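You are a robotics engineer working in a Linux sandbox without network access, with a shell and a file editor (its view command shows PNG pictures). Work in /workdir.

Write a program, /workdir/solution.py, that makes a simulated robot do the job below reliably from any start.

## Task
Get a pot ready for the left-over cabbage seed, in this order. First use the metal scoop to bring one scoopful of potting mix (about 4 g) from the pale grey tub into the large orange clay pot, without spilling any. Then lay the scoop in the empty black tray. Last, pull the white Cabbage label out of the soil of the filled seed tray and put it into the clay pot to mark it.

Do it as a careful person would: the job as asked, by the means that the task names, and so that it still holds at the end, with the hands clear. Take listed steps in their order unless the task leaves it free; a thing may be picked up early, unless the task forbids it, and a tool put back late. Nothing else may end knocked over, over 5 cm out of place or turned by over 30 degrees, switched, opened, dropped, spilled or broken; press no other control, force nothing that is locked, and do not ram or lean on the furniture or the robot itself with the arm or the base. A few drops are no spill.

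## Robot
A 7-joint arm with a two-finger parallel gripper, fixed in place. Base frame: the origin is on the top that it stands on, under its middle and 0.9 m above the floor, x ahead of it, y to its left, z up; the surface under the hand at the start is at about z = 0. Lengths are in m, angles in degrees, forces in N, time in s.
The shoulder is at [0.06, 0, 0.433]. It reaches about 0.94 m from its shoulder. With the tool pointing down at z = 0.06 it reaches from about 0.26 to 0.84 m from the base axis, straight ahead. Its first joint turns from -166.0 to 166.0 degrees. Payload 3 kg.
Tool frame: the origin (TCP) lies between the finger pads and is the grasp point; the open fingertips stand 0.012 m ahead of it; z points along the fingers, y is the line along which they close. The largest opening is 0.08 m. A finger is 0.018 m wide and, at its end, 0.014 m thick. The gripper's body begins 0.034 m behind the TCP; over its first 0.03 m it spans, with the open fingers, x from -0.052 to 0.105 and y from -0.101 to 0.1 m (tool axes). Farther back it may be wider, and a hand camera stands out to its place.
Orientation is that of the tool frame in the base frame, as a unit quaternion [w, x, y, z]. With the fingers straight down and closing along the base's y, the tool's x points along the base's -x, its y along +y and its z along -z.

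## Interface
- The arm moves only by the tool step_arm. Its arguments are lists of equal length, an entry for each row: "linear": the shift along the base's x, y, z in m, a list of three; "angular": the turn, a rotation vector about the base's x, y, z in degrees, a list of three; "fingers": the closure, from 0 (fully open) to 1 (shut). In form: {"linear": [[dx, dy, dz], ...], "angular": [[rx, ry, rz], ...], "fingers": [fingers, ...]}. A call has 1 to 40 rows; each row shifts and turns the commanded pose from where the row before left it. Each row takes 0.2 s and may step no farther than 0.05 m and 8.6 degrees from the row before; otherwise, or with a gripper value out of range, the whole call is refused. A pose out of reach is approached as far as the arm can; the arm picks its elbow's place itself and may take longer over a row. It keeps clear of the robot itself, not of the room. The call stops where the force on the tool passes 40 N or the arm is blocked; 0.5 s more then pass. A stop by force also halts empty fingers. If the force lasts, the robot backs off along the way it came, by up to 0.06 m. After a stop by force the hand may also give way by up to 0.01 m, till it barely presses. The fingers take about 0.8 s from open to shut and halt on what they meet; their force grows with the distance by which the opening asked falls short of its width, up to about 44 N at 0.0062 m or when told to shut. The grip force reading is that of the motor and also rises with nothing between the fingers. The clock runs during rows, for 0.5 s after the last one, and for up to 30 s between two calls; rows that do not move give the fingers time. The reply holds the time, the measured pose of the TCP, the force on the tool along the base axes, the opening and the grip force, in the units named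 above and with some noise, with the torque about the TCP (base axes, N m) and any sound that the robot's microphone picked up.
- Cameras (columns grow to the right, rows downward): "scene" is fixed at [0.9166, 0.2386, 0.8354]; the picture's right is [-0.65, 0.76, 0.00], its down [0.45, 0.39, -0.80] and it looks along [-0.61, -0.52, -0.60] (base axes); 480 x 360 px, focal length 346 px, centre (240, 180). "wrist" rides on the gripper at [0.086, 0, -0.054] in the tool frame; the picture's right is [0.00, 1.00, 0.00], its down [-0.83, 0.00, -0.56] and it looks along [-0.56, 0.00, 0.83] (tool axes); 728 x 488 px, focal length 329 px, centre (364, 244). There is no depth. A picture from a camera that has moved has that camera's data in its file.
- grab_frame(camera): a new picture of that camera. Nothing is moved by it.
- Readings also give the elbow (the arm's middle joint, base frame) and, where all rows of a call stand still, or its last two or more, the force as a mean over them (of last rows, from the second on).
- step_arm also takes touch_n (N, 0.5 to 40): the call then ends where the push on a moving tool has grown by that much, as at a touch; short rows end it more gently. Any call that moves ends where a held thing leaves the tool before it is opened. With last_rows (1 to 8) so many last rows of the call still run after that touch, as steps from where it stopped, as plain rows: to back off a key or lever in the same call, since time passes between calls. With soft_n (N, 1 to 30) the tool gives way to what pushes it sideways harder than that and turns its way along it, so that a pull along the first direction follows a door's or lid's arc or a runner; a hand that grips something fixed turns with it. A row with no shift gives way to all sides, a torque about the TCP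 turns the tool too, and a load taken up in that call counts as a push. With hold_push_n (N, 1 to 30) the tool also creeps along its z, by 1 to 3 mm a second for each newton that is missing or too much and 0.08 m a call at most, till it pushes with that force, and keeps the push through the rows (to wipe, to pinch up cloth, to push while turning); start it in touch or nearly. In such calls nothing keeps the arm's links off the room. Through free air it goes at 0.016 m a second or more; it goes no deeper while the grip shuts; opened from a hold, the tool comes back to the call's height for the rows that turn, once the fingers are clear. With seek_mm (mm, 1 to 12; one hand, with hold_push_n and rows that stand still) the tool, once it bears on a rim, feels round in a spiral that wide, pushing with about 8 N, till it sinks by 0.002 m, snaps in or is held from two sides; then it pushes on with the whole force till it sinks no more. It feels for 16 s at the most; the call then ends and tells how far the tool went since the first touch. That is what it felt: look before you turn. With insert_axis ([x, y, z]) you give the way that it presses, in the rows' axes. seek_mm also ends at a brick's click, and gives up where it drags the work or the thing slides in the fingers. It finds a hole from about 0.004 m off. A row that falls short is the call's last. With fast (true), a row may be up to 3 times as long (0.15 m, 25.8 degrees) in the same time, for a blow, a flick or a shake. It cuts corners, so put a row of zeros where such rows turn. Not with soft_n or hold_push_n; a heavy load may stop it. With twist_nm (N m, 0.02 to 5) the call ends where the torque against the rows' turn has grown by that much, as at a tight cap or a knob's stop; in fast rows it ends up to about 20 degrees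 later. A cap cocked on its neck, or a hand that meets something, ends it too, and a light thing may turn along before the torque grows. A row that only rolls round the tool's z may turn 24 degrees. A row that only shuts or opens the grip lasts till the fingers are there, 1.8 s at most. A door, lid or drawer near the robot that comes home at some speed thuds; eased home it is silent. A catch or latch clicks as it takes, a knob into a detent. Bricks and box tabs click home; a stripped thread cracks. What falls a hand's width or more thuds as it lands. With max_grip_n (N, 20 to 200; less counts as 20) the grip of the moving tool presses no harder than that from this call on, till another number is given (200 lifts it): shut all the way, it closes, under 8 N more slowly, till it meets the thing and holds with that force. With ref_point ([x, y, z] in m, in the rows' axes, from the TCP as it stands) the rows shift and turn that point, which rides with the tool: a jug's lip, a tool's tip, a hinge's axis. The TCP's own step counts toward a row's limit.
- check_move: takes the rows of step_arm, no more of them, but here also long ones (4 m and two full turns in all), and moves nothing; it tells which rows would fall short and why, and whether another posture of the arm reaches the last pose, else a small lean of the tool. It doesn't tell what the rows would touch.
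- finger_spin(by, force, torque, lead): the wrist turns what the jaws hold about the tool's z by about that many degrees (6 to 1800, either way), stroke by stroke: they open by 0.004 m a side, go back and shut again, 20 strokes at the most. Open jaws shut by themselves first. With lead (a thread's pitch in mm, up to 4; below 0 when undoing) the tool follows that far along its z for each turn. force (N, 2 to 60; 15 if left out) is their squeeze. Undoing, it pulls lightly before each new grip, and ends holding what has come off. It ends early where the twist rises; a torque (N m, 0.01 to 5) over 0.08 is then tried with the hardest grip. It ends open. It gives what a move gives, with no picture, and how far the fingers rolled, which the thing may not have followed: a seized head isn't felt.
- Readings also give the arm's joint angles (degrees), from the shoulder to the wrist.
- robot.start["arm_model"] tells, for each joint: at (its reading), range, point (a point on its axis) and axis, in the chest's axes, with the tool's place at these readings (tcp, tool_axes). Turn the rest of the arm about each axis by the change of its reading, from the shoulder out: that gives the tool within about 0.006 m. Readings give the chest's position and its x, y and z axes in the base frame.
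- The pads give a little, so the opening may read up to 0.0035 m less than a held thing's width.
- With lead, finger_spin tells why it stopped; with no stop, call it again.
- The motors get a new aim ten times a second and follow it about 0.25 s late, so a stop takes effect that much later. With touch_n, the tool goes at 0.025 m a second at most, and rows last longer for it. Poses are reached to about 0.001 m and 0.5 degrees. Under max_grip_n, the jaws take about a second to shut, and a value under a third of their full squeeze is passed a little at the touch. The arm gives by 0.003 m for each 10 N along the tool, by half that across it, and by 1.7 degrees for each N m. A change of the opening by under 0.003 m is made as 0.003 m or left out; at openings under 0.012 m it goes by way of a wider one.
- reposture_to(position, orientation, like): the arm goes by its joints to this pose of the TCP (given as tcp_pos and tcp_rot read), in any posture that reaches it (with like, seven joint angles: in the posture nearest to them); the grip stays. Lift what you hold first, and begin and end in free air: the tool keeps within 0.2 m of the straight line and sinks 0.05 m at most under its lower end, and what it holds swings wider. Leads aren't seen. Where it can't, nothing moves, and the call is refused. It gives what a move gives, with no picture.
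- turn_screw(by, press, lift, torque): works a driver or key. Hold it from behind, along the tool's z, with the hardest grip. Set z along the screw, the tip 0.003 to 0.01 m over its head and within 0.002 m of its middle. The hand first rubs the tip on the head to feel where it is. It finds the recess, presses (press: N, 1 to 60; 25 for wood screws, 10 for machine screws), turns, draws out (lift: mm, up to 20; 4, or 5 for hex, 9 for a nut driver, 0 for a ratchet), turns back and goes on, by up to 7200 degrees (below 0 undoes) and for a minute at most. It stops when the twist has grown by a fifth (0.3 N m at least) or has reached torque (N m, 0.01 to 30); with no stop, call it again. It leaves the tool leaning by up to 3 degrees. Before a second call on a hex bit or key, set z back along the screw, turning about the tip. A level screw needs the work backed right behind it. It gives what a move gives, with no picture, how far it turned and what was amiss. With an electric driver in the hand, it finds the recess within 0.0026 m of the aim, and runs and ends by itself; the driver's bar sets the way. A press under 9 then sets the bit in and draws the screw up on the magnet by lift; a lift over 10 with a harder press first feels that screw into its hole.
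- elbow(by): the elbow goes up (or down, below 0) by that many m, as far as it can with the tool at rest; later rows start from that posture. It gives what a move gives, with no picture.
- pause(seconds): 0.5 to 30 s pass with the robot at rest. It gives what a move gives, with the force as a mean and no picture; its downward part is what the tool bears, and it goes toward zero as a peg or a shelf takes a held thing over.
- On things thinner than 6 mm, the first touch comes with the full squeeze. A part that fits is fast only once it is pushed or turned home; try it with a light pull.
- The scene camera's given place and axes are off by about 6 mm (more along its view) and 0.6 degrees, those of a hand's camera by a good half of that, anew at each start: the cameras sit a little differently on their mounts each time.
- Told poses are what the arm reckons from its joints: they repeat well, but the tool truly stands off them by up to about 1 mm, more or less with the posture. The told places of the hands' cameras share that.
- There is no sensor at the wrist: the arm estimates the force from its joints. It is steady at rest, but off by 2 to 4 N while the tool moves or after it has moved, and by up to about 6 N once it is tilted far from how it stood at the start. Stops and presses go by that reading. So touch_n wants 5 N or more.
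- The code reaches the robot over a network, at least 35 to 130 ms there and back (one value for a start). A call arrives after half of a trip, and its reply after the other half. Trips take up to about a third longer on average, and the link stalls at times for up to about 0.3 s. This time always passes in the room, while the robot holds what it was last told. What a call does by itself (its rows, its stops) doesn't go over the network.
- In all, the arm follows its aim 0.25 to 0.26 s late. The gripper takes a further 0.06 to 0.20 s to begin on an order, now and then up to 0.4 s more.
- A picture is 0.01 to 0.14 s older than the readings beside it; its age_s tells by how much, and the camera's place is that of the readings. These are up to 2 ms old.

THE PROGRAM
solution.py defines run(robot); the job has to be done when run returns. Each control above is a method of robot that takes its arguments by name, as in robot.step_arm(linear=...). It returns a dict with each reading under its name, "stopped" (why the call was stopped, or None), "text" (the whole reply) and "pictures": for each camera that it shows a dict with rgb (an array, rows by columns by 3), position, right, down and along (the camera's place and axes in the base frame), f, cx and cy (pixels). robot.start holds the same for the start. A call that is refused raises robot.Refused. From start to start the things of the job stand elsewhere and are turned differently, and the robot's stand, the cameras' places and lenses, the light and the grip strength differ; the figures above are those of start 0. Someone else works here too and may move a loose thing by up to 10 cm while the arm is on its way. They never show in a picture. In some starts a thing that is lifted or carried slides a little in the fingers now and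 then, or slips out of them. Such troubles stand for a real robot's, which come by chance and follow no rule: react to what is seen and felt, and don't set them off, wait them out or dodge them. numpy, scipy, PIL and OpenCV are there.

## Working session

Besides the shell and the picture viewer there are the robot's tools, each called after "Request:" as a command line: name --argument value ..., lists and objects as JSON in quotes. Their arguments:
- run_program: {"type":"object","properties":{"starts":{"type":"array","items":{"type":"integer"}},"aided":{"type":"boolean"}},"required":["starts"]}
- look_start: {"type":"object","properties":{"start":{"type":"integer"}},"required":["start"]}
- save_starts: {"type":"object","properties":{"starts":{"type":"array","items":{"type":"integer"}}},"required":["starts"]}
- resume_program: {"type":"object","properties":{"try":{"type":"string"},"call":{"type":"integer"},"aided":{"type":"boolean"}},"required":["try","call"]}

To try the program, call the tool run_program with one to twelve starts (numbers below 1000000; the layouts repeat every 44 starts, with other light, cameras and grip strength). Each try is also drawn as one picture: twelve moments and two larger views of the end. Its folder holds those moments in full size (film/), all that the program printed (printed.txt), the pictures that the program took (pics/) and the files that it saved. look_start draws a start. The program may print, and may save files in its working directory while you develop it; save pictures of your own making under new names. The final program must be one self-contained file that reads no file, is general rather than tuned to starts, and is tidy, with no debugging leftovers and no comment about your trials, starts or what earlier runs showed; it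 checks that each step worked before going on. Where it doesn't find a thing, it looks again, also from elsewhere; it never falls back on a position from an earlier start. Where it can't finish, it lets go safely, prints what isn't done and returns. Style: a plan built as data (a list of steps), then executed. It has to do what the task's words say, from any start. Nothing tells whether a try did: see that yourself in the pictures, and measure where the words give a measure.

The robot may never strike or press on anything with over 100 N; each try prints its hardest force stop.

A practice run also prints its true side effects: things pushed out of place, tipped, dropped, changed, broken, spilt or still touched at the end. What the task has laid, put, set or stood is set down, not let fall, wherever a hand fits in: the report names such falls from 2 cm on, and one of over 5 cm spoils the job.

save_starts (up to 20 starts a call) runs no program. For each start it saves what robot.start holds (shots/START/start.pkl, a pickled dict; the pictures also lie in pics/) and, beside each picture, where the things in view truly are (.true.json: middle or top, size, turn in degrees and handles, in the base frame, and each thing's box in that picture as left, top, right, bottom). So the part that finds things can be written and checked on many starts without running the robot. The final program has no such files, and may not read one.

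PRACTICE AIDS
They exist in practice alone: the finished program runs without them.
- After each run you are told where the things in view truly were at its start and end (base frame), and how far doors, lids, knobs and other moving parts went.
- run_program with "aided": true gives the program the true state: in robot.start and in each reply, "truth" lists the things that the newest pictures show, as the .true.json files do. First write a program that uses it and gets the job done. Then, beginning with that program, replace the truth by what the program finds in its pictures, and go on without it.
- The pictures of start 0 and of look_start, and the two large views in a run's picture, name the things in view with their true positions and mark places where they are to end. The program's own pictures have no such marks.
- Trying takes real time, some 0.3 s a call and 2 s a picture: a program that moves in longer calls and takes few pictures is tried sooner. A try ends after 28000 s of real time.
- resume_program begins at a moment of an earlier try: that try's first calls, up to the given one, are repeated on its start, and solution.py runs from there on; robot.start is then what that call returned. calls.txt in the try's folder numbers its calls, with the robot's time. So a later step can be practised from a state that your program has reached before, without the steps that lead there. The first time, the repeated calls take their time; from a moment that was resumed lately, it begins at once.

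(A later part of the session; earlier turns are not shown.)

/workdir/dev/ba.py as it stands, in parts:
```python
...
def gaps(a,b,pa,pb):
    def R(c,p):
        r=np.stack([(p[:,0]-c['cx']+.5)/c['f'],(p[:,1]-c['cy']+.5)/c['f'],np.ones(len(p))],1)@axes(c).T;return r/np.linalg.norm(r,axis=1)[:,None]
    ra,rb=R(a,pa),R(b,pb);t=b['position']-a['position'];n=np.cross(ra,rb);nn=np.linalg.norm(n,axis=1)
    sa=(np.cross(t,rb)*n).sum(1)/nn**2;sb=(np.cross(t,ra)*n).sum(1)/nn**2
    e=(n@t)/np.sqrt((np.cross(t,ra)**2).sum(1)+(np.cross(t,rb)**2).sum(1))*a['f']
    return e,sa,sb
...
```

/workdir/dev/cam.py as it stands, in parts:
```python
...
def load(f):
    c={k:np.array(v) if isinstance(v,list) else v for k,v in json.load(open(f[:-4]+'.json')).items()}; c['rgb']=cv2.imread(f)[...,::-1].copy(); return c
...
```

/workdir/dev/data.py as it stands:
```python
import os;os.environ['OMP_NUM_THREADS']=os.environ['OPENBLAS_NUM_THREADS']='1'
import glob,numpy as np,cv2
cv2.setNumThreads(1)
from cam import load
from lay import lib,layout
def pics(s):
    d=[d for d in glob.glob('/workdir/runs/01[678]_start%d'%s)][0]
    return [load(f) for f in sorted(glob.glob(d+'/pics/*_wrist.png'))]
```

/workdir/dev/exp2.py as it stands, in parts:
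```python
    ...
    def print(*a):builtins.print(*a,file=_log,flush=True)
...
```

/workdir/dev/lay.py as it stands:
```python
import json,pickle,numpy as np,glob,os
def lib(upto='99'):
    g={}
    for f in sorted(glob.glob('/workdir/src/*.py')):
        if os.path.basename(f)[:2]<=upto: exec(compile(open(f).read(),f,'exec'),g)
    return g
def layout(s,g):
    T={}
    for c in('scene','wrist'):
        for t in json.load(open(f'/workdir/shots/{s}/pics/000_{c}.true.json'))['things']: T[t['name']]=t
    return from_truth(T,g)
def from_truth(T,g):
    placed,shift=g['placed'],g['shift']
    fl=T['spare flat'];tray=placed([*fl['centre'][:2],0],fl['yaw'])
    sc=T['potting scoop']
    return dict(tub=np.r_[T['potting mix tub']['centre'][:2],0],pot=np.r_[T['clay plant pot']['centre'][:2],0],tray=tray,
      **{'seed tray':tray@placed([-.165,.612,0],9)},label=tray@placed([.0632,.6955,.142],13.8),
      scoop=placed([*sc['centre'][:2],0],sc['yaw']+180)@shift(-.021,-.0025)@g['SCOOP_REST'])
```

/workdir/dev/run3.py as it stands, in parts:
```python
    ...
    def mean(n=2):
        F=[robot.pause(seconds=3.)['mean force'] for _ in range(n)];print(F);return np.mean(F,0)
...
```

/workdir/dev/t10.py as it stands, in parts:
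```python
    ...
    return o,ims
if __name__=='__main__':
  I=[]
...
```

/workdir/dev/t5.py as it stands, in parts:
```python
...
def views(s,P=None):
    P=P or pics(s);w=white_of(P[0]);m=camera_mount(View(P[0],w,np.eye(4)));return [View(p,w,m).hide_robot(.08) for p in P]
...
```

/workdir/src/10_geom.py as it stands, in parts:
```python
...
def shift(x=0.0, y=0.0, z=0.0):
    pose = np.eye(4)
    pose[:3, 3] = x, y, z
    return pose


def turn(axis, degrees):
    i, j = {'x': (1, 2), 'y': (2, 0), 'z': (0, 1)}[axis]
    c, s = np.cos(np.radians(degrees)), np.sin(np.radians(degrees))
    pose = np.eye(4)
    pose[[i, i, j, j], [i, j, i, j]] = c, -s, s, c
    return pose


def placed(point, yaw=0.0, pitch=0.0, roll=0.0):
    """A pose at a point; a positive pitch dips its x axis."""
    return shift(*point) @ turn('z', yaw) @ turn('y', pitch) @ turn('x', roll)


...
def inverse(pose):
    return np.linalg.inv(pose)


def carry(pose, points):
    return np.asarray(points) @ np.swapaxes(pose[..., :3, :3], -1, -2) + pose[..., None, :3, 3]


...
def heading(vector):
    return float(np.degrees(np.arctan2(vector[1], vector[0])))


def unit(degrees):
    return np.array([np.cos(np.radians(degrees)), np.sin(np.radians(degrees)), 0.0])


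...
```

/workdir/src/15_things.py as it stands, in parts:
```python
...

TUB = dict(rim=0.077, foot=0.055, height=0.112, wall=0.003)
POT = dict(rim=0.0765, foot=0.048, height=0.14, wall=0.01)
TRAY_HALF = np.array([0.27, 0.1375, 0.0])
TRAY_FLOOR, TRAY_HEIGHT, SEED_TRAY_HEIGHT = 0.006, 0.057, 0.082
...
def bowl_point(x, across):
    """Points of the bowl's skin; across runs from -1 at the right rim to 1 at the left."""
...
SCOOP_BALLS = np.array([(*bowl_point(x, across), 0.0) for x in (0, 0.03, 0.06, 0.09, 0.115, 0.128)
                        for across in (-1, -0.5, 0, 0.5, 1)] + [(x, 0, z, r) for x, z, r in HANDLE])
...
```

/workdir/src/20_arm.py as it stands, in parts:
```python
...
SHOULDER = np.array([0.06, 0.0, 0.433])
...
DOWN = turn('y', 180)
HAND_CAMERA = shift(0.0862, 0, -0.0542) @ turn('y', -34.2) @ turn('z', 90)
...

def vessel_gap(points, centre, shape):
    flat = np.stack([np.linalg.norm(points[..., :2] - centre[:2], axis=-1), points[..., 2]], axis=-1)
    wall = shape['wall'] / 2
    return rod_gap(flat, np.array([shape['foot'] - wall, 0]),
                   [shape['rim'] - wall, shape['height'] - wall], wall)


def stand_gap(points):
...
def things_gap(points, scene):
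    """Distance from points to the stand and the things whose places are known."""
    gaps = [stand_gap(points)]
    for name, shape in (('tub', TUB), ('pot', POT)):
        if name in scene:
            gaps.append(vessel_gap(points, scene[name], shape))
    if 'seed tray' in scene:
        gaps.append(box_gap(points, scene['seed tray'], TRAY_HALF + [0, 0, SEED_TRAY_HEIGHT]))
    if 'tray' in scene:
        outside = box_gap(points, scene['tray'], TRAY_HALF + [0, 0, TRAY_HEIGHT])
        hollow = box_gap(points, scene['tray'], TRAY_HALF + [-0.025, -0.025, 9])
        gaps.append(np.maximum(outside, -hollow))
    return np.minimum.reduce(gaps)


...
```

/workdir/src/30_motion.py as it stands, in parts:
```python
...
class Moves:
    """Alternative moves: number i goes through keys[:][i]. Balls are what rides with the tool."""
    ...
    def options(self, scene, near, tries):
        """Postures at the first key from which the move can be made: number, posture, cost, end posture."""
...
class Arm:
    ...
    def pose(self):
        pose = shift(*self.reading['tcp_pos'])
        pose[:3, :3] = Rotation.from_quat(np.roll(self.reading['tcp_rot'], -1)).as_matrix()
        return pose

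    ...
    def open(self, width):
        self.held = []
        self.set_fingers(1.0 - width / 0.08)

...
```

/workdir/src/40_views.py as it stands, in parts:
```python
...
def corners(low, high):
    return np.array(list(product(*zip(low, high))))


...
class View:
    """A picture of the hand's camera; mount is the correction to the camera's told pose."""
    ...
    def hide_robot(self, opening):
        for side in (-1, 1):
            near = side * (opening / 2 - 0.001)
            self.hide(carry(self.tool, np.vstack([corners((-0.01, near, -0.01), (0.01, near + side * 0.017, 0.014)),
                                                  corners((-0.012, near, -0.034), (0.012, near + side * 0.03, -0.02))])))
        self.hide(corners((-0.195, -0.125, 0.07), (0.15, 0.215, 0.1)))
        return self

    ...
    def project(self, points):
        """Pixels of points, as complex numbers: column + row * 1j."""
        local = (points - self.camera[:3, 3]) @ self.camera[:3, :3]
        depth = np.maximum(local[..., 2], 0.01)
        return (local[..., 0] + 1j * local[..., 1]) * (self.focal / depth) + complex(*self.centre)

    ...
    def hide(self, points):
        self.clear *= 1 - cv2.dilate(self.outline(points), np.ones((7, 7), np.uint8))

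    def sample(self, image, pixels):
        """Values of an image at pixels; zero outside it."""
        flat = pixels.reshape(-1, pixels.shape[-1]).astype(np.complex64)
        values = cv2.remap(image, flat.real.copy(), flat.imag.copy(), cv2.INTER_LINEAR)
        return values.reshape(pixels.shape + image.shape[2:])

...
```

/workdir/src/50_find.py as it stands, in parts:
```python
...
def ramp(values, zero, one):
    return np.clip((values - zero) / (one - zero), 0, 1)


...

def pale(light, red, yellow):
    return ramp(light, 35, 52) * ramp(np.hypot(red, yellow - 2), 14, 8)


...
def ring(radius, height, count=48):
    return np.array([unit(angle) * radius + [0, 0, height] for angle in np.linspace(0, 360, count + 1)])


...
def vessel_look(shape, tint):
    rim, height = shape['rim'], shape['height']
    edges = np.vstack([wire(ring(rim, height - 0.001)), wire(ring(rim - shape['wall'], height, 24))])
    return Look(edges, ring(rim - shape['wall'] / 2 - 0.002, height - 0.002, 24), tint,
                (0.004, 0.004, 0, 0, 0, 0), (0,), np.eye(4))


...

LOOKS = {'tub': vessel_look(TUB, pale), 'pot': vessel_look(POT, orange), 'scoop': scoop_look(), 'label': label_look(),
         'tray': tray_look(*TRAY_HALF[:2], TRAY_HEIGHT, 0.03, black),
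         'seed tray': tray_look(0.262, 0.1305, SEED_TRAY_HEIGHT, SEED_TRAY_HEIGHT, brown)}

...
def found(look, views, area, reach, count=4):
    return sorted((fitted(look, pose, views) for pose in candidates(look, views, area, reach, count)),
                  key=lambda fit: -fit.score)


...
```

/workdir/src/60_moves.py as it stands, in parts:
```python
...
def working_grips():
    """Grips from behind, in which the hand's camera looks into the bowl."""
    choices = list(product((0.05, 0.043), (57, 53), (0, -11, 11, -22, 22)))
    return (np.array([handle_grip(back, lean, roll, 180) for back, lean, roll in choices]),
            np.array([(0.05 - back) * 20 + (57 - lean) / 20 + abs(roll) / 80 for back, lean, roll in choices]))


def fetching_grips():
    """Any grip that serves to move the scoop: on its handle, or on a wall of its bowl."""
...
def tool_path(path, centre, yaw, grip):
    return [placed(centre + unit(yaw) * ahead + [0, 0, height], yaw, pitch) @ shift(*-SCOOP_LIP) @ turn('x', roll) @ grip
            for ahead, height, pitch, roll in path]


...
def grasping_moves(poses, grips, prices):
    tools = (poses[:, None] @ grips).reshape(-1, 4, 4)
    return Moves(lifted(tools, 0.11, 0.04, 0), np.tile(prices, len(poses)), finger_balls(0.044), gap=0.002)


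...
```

View /tmp/m.png

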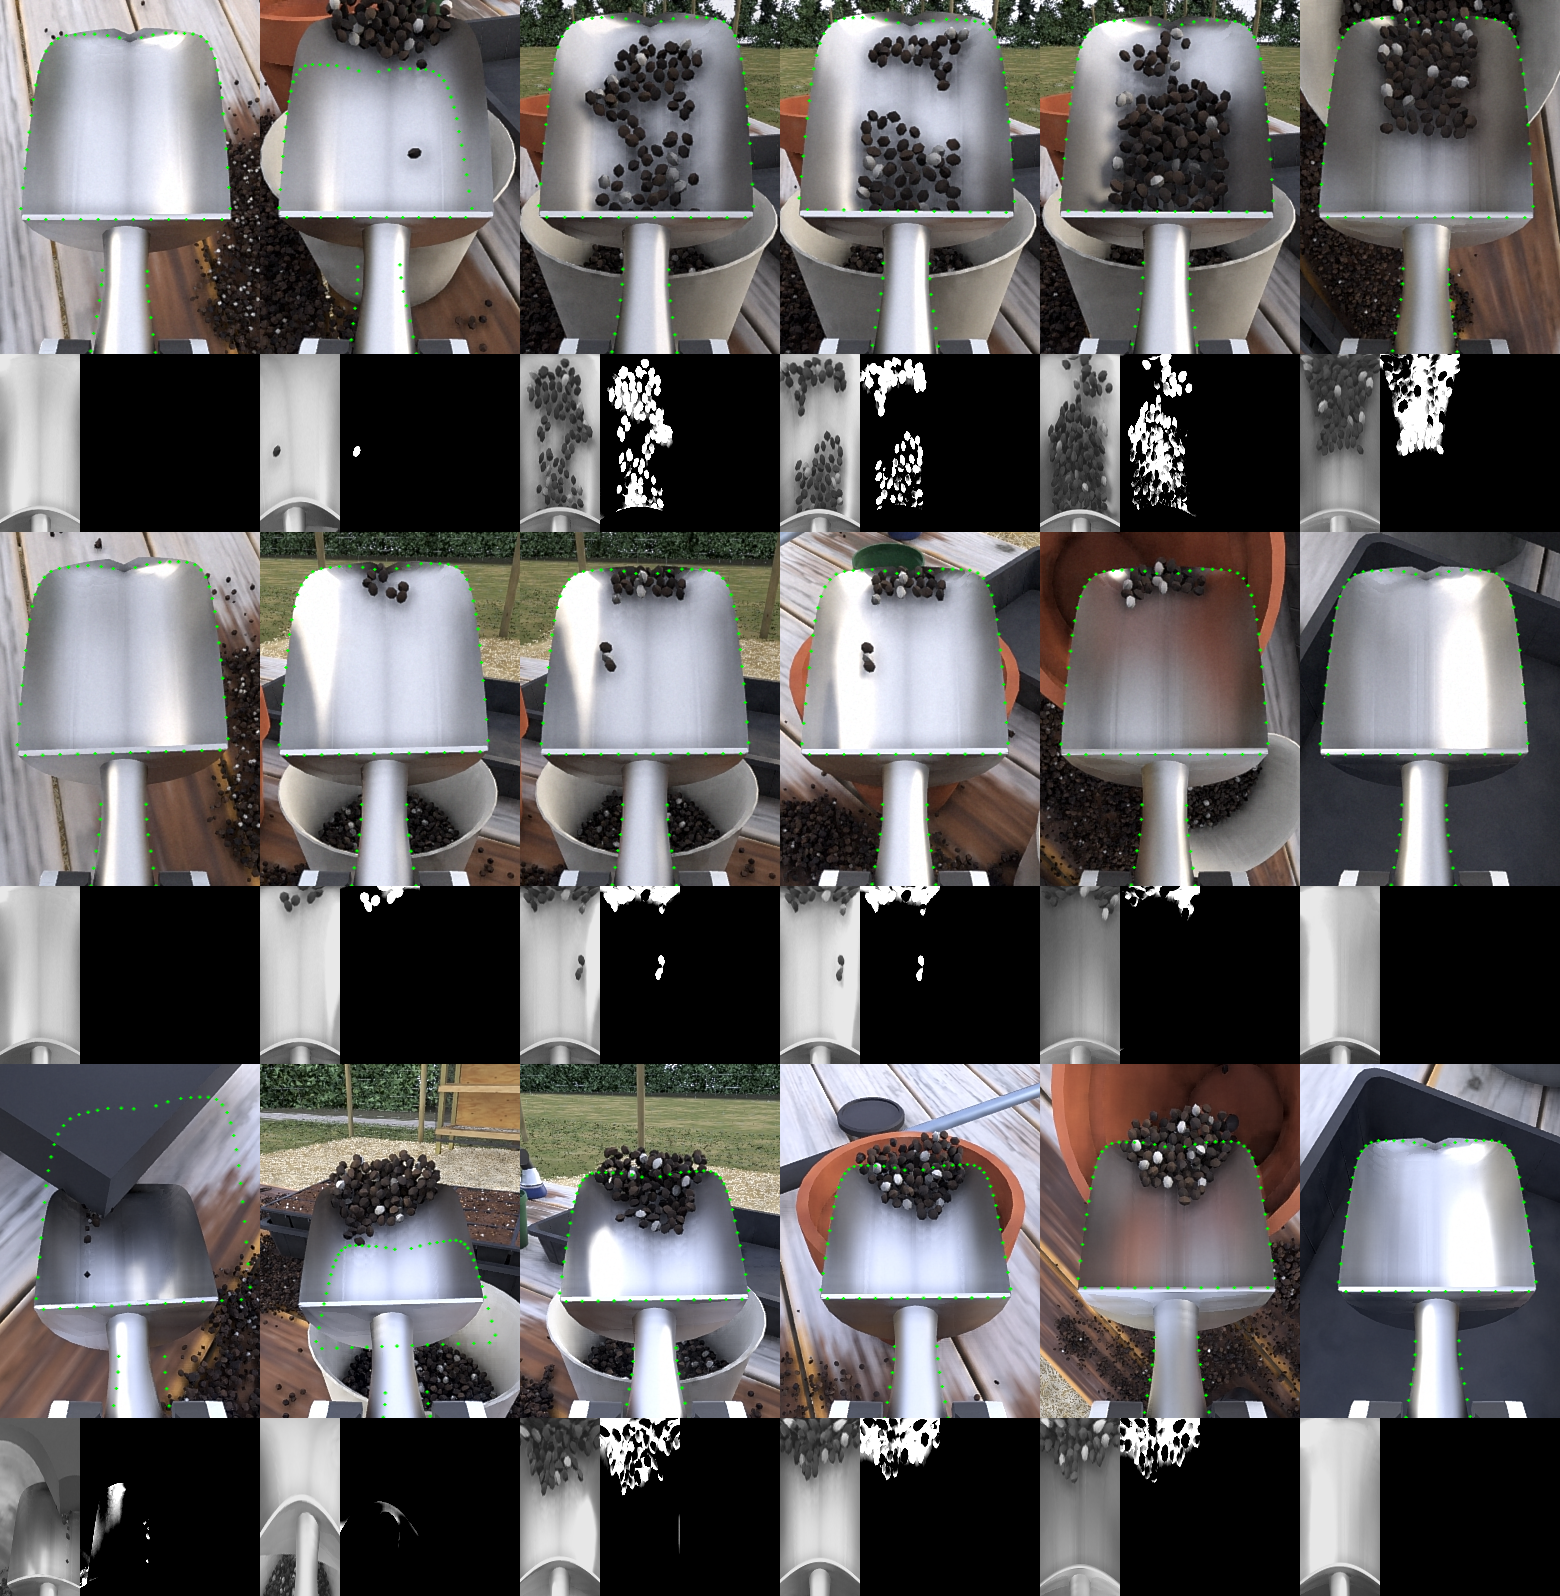

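```bash
cd /workdir && cat > dev/t13.py <<'E'
from data import *
g=lib('60');globals().update(g)
import sys
def plot(sc,extra=(),tag=''):
    S=620;im=np.full((400,460,3),255,'u1');P=lambda p:np.int32(np.c_[230-np.asarray(p)[:,1]*S*.85,340-np.asarray(p)[:,0]*S*.85])
    def L(p,c,cl=True):cv2.polylines(im,[P(p)],cl,c,1,cv2.LINE_AA)
    L([(-.195,-.125),(.15,-.125),(.15,.215),(-.195,.215)],(0,0,0));L(ring(.13,0),(150,150,150));L(ring(.2,0)+[.06,0,0],(200,200,255))
    for k,c in(('tub',(100,100,100)),('pot',(0,100,255))):L(ring(.077,0)+sc[k],c)
    for k in('tray','seed tray'):L(carry(sc[k],np.array([(1,1,0),(-1,1,0),(-1,-1,0),(1,-1,0)])*TRAY_HALF),(0,0,0) if k=='tray' else(30,70,120))
    for p,c in[(sc['scoop'],(255,0,0))]+[(e,(0,160,0)) for e in extra]:
        x=np.linspace(0,.13,14);L(carry(p,np.vstack([bowl_point(x,-1),bowl_point(x[::-1],1)])),c);L(carry(p,[(0,.008,0),(-.082,.011,0),(-.082,-.011,0),(0,-.008,0)]),c)
    cv2.putText(im,tag,(5,15),0,.5,(0,0,255));return im
if __name__=='__main__':
    ims=[plot(layout(s,g),tag=str(s)) for s in(1,7,8,9,14,21,24,15)]
    cv2.imwrite('/tmp/m.png',np.vstack([np.hstack(ims[:4]),np.hstack(ims[4:])]))
E
cd dev; python t13.py
```

```text
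(no output)
```

View /tmp/m.png

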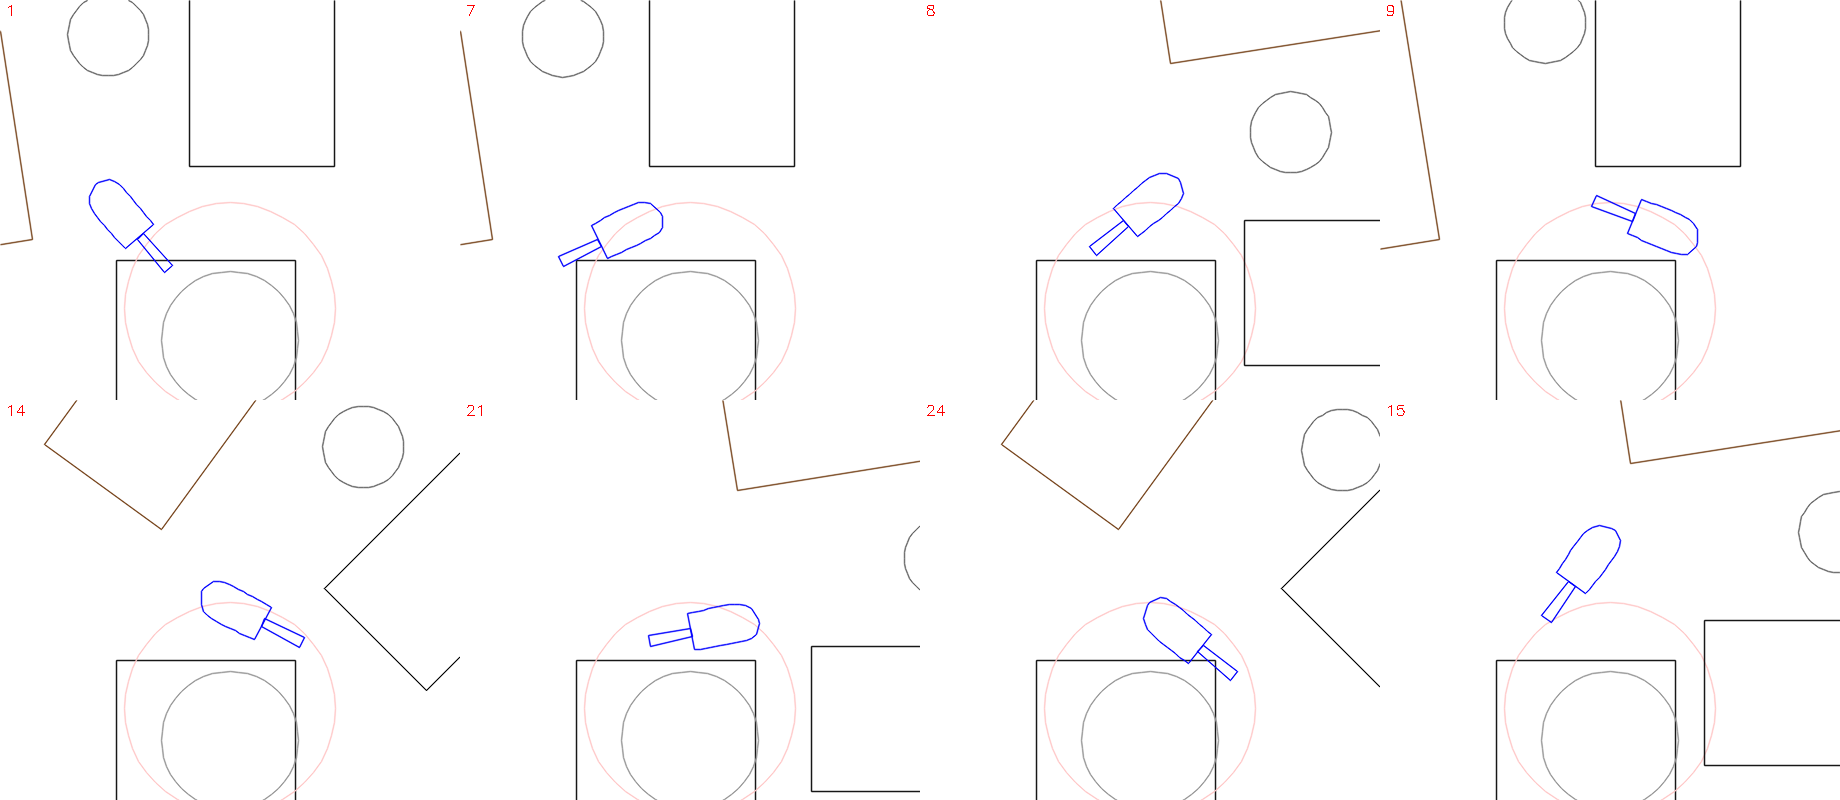

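```bash
cd /workdir && cat > dev/t14.py <<'E'
from data import *
g=lib('60');globals().update(g)
import sys,time
from multiprocessing import Pool
near=np.array([0,-26,0,151,0,55,0.])
def one(s):
    sc=layout(s,g);S=sc['scoop'];level=placed(S[:3,3],heading(S[:3,0]))
    ch=list(product((.03,.05,.07,.09),(0,15,30,40),range(0,360,30),range(0,360,30)));ch=[c for c in ch if c[1] or not c[2]]
    T=np.array([level@shift(x,0,-.0235)@turn('z',to)@turn('y',lean)@turn('z',spin-to)@shift(z=.012+.009*np.tan(np.radians(lean)))@DOWN for x,lean,to,spin in ch])
    out=unit(heading(S[:3,3]-SHOULDER))
    t=time.time();M=Moves([shift(*out*.05+[0,0,.1])@T,shift(z=.04)@T,T,shift(*out*.1)@T],0,[(0,y,-.02,.012) for y in(-.012,.012)],.004)
    i,j,c,_=M.options(sc,near,4000);u=np.sort(np.unique(i,return_index=True)[1])
    o='%d n=%d %.1fs '%(s,len(u),time.time()-t)+' '.join('%s:%.2f'%(ch[i[k]],c[k]) for k in u[:3])
    o+=' bylean '+' '.join('%d:%.2f'%(l,min([c[k] for k in u if ch[i[k]][1]==l]+[9])) for l in(0,15,30,40))
    G,pr=fetching_grips();i,j,c,_=grasping_moves(S[None],G,pr).options(sc,near,3000)
    return o+' | handle %.2f wall %.2f'%(min(list(c[pr[i]<1])+[9]),min(list(c[pr[i]>=1])+[9]))
with Pool(2) as p:
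    for r in p.imap(one,(1,7,8,9,14,21,24,15,4)):print(r)
E
cd dev; python t14.py
```

```text
1 n=314 0.9s (0.05, 30, 0, 30):0.21 (0.07, 30, 0, 30):0.21 (0.09, 40, 300, 300):0.21 bylean 0:0.31 15:0.22 30:0.21 40:0.21 | handle 9.00 wall 1.22
7 n=84 0.9s (0.03, 40, 90, 90):0.23 (0.05, 40, 90, 90):0.27 (0.03, 40, 60, 60):0.28 bylean 0:0.89 15:0.59 30:0.38 40:0.23 | handle 9.00 wall 9.00
8 n=652 0.8s (0.09, 40, 30, 30):0.19 (0.09, 40, 60, 60):0.19 (0.07, 40, 60, 60):0.20 bylean 0:0.71 15:0.41 30:0.23 40:0.19 | handle 9.00 wall 1.61
9 n=0 0.1s  bylean 0:9.00 15:9.00 30:9.00 40:9.00 | handle 1.13 wall 9.00
14 n=531 0.7s (0.09, 40, 300, 300):0.21 (0.07, 40, 300, 300):0.21 (0.09, 40, 330, 330):0.22 bylean 0:0.74 15:0.51 30:0.26 40:0.21 | handle 9.00 wall 1.34
21 n=213 0.8s (0.09, 40, 60, 60):0.23 (0.09, 40, 30, 30):0.24 (0.07, 40, 60, 60):0.24 bylean 0:0.82 15:0.64 30:0.33 40:0.23 | handle 9.00 wall 9.00
24 n=190 0.8s (0.09, 40, 300, 300):0.24 (0.07, 40, 300, 300):0.26 (0.09, 40, 270, 270):0.27 bylean 0:0.81 15:0.72 30:0.36 40:0.24 | handle 9.00 wall 1.44
15 n=862 0.7s (0.07, 30, 60, 60):0.16 (0.05, 30, 30, 30):0.17 (0.07, 40, 60, 60):0.17 bylean 0:0.29 15:0.19 30:0.16 40:0.17 | handle 0.51 wall 1.30
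4 n=37 0.7s (0.03, 15, 90, 270):0.27 (0.03, 0, 0, 300):0.27 (0.05, 0, 0, 270):0.28 bylean 0:0.27 15:0.27 30:0.28 40:0.39 | handle 0.31 wall 1.70
```

```bash
cd /workdir && cat > dev/t15.py <<'E'
from t5 import *
g=lib('60');globals().update(g)
G=working_grips()[0][0];p=pics(0)[0]
def vis(ahead,h,pitch,aside=0):
    T=tool_path([(ahead,h+.14,pitch,0)],np.array([.7,aside,0]),0,G)[0];C=T@HAND_CAMERA
    q=dict(p,position=C[:3,3],right=C[:3,0],down=C[:3,1],along=C[:3,2]);v=View(q,np.ones(3)*255,np.eye(4)).hide_robot(.0215);S=T@inverse(G)
    v.hide(carry(S,SCOOP_BALLS[:30,:3]));v.hide(carry(S,corners((-.08,-.011,-.011),(0,.011,.011))))
    return v.sample(v.clear,v.project(ring(.0765,.14)+[.7,0,0])).mean()
for pitch in(-10,10,30,55):
    for h in(.06,.1,.14):print(pitch,h,' '.join('%.2f'%vis(a,h,pitch) for a in(-.03,0,.02,.04,.06,.08,.1,.12)),'|',' '.join('%.2f'%vis(.02,h,pitch,a) for a in(.04,.08,.12,.16)))
E
cd dev; python t15.py
```

```text
-10 0.06 0.00 0.20 0.25 0.45 0.53 0.45 0.42 0.41 | 0.39 0.55 0.73 0.86
-10 0.1 0.00 0.00 0.16 0.29 0.37 0.29 0.33 0.37 | 0.41 0.55 0.69 0.94
-10 0.14 0.00 0.11 0.24 0.34 0.33 0.29 0.33 0.37 | 0.35 0.55 0.71 0.86
10 0.06 0.33 0.26 0.12 0.12 0.37 0.45 0.33 0.29 | 0.37 0.57 0.71 1.00
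10 0.1 0.00 0.00 0.00 0.04 0.20 0.33 0.33 0.28 | 0.28 0.51 0.67 0.87
10 0.14 0.00 0.00 0.00 0.08 0.24 0.32 0.33 0.29 | 0.31 0.49 0.63 0.78
30 0.06 0.16 0.24 0.29 0.08 0.00 0.16 0.29 0.37 | 0.33 0.42 0.52 0.80
30 0.1 0.14 0.08 0.05 0.00 0.00 0.08 0.22 0.29 | 0.38 0.53 0.65 0.86
30 0.14 0.09 0.02 0.00 0.00 0.00 0.00 0.12 0.24 | 0.20 0.41 0.59 0.78
55 0.06 0.12 0.16 0.19 0.23 0.09 0.00 0.00 0.00 | 0.22 0.31 0.39 0.63
55 0.1 0.08 0.12 0.14 0.08 0.16 0.00 0.00 0.00 | 0.22 0.30 0.39 0.59
55 0.14 0.08 0.08 0.08 0.08 0.16 0.00 0.00 0.00 | 0.21 0.29 0.37 0.52
```

```bash
cd /workdir && cp -r src /tmp/src_bak1 && python - <<'E'
def sub(f,a,b):
    s=open(f).read();assert a in s,(f,a);open(f,'w').write(s.replace(a,b))
f='src/15_things.py'
sub(f,'''TUB = dict(rim=0.077, foot=0.055, height=0.112, wall=0.003)
POT = dict(rim=0.0765, foot=0.048, height=0.14, wall=0.01)
''','''VESSELS = {'tub': dict(rim=0.077, foot=0.055, height=0.112, wall=0.003),
           'pot': dict(rim=0.0765, foot=0.048, height=0.14, wall=0.01),
           'green pot': dict(rim=0.042, foot=0.03, height=0.089, wall=0.003)}
''')
f='src/20_arm.py'
sub(f,'''def vessel_gap(points, centre, shape):
    flat = np.stack([np.linalg.norm(points[..., :2] - centre[:2], axis=-1)''','''def vessel_gap(points, pose, shape):
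    flat = np.stack([np.linalg.norm(points[..., :2] - pose[:2, 3], axis=-1)''')
sub(f,'''    gaps = [stand_gap(points)]
    for name, shape in (('tub', TUB), ('pot', POT)):
        if name in scene:
            gaps.append(vessel_gap(points, scene[name], shape))
''','''    gaps = [stand_gap(points)]
    gaps += [vessel_gap(points, scene[name], shape) for name, shape in VESSELS.items() if name in scene]
''')
f='src/50_find.py'
sub(f,"LOOKS = {'tub': vessel_look(TUB, pale), 'pot': vessel_look(POT, orange), 'scoop'","LOOKS = {'tub': vessel_look(VESSELS['tub'], pale), 'pot': vessel_look(VESSELS['pot'], orange),\n         'green pot': vessel_look(VESSELS['green pot'], green), 'scoop'")
sub(f,"def pale(","def green(light, red, yellow):\n    return ramp(red, -2, -8)\n\n\ndef pale(")
sub('dev/lay.py',"tub=np.r_[T['potting mix tub']['centre'][:2],0],pot=np.r_[T['clay plant pot']['centre'][:2],0]","tub=shift(*T['potting mix tub']['centre'][:2]),pot=shift(*T['clay plant pot']['centre'][:2])")
sub('dev/t13.py',"+sc[k],c)","+sc[k][:3,3],c)")
E
python - <<'E'
import json
for s in(0,3,5,9):
  for c in('scene','wrist'):
    for t in json.load(open(f'/workdir/shots/{s}/pics/000_{c}.true.json'))['things']:
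        if 'pot' in t['name'] and 'potting' not in t['name'] or s==0 and c=='scene':print(s,c,t['name'],t['centre'],t['size'])
E
cd dev; python - <<'E'
from t5 import *
for s in(0,3,5,9,21,23):
    V=views(s);F=found(LOOKS['green pot'],V[:4],shift(.3),(.65,.95));f=F[0];print(s,f.pose[:2,3].round(3),'%.2f %.2f %.2f'%(f.edge,f.tint,f.seen),F[1].score)
E
```

```text
0 scene potting scoop [0.328, 0.006, 0.021] [0.219, 0.075, 0.041]
0 scene potting mix tub [0.397, -0.303, 0.056] [0.156, 0.152, 0.112]
0 scene clay plant pot [0.376, -0.776, 0.07] [0.155, 0.151, 0.14]
0 scene spare flat [0.09, -0.45, 0.029] [0.54, 0.275, 0.057]
0 scene cabbage label [0.785, -0.512, 0.09] [0.1, 0.024, 0.002]
0 wrist clay plant pot [0.376, -0.776, 0.07] [0.155, 0.151, 0.14]
3 scene clay plant pot [0.813, 0.267, 0.07] [0.155, 0.151, 0.14]
3 wrist clay plant pot [0.813, 0.267, 0.07] [0.155, 0.151, 0.14]
5 scene clay plant pot [0.856, 0.268, 0.07] [0.155, 0.151, 0.14]
5 wrist clay plant pot [0.856, 0.268, 0.07] [0.155, 0.151, 0.14]
9 scene clay plant pot [0.864, 0.256, 0.07] [0.155, 0.151, 0.14]
9 wrist clay plant pot [0.864, 0.256, 0.07] [0.155, 0.151, 0.14]
0 [ 0.195 -0.8  ] 0.70 0.95 0.57 -0.49904881817910374
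3 [0.954 0.045] 0.57 0.98 3.00 -0.40668038436629683
5 [0.957 0.054] 0.58 0.97 1.41 0.3333437760004472
9 [0.95  0.004] 0.74 0.98 2.02 -0.4217463451957204
21 [ 0.157 -0.854] 0.54 0.99 2.21 -0.34039288950767677
23 [0.951 0.054] 0.59 0.99 3.00 -0.39899125589026674
```

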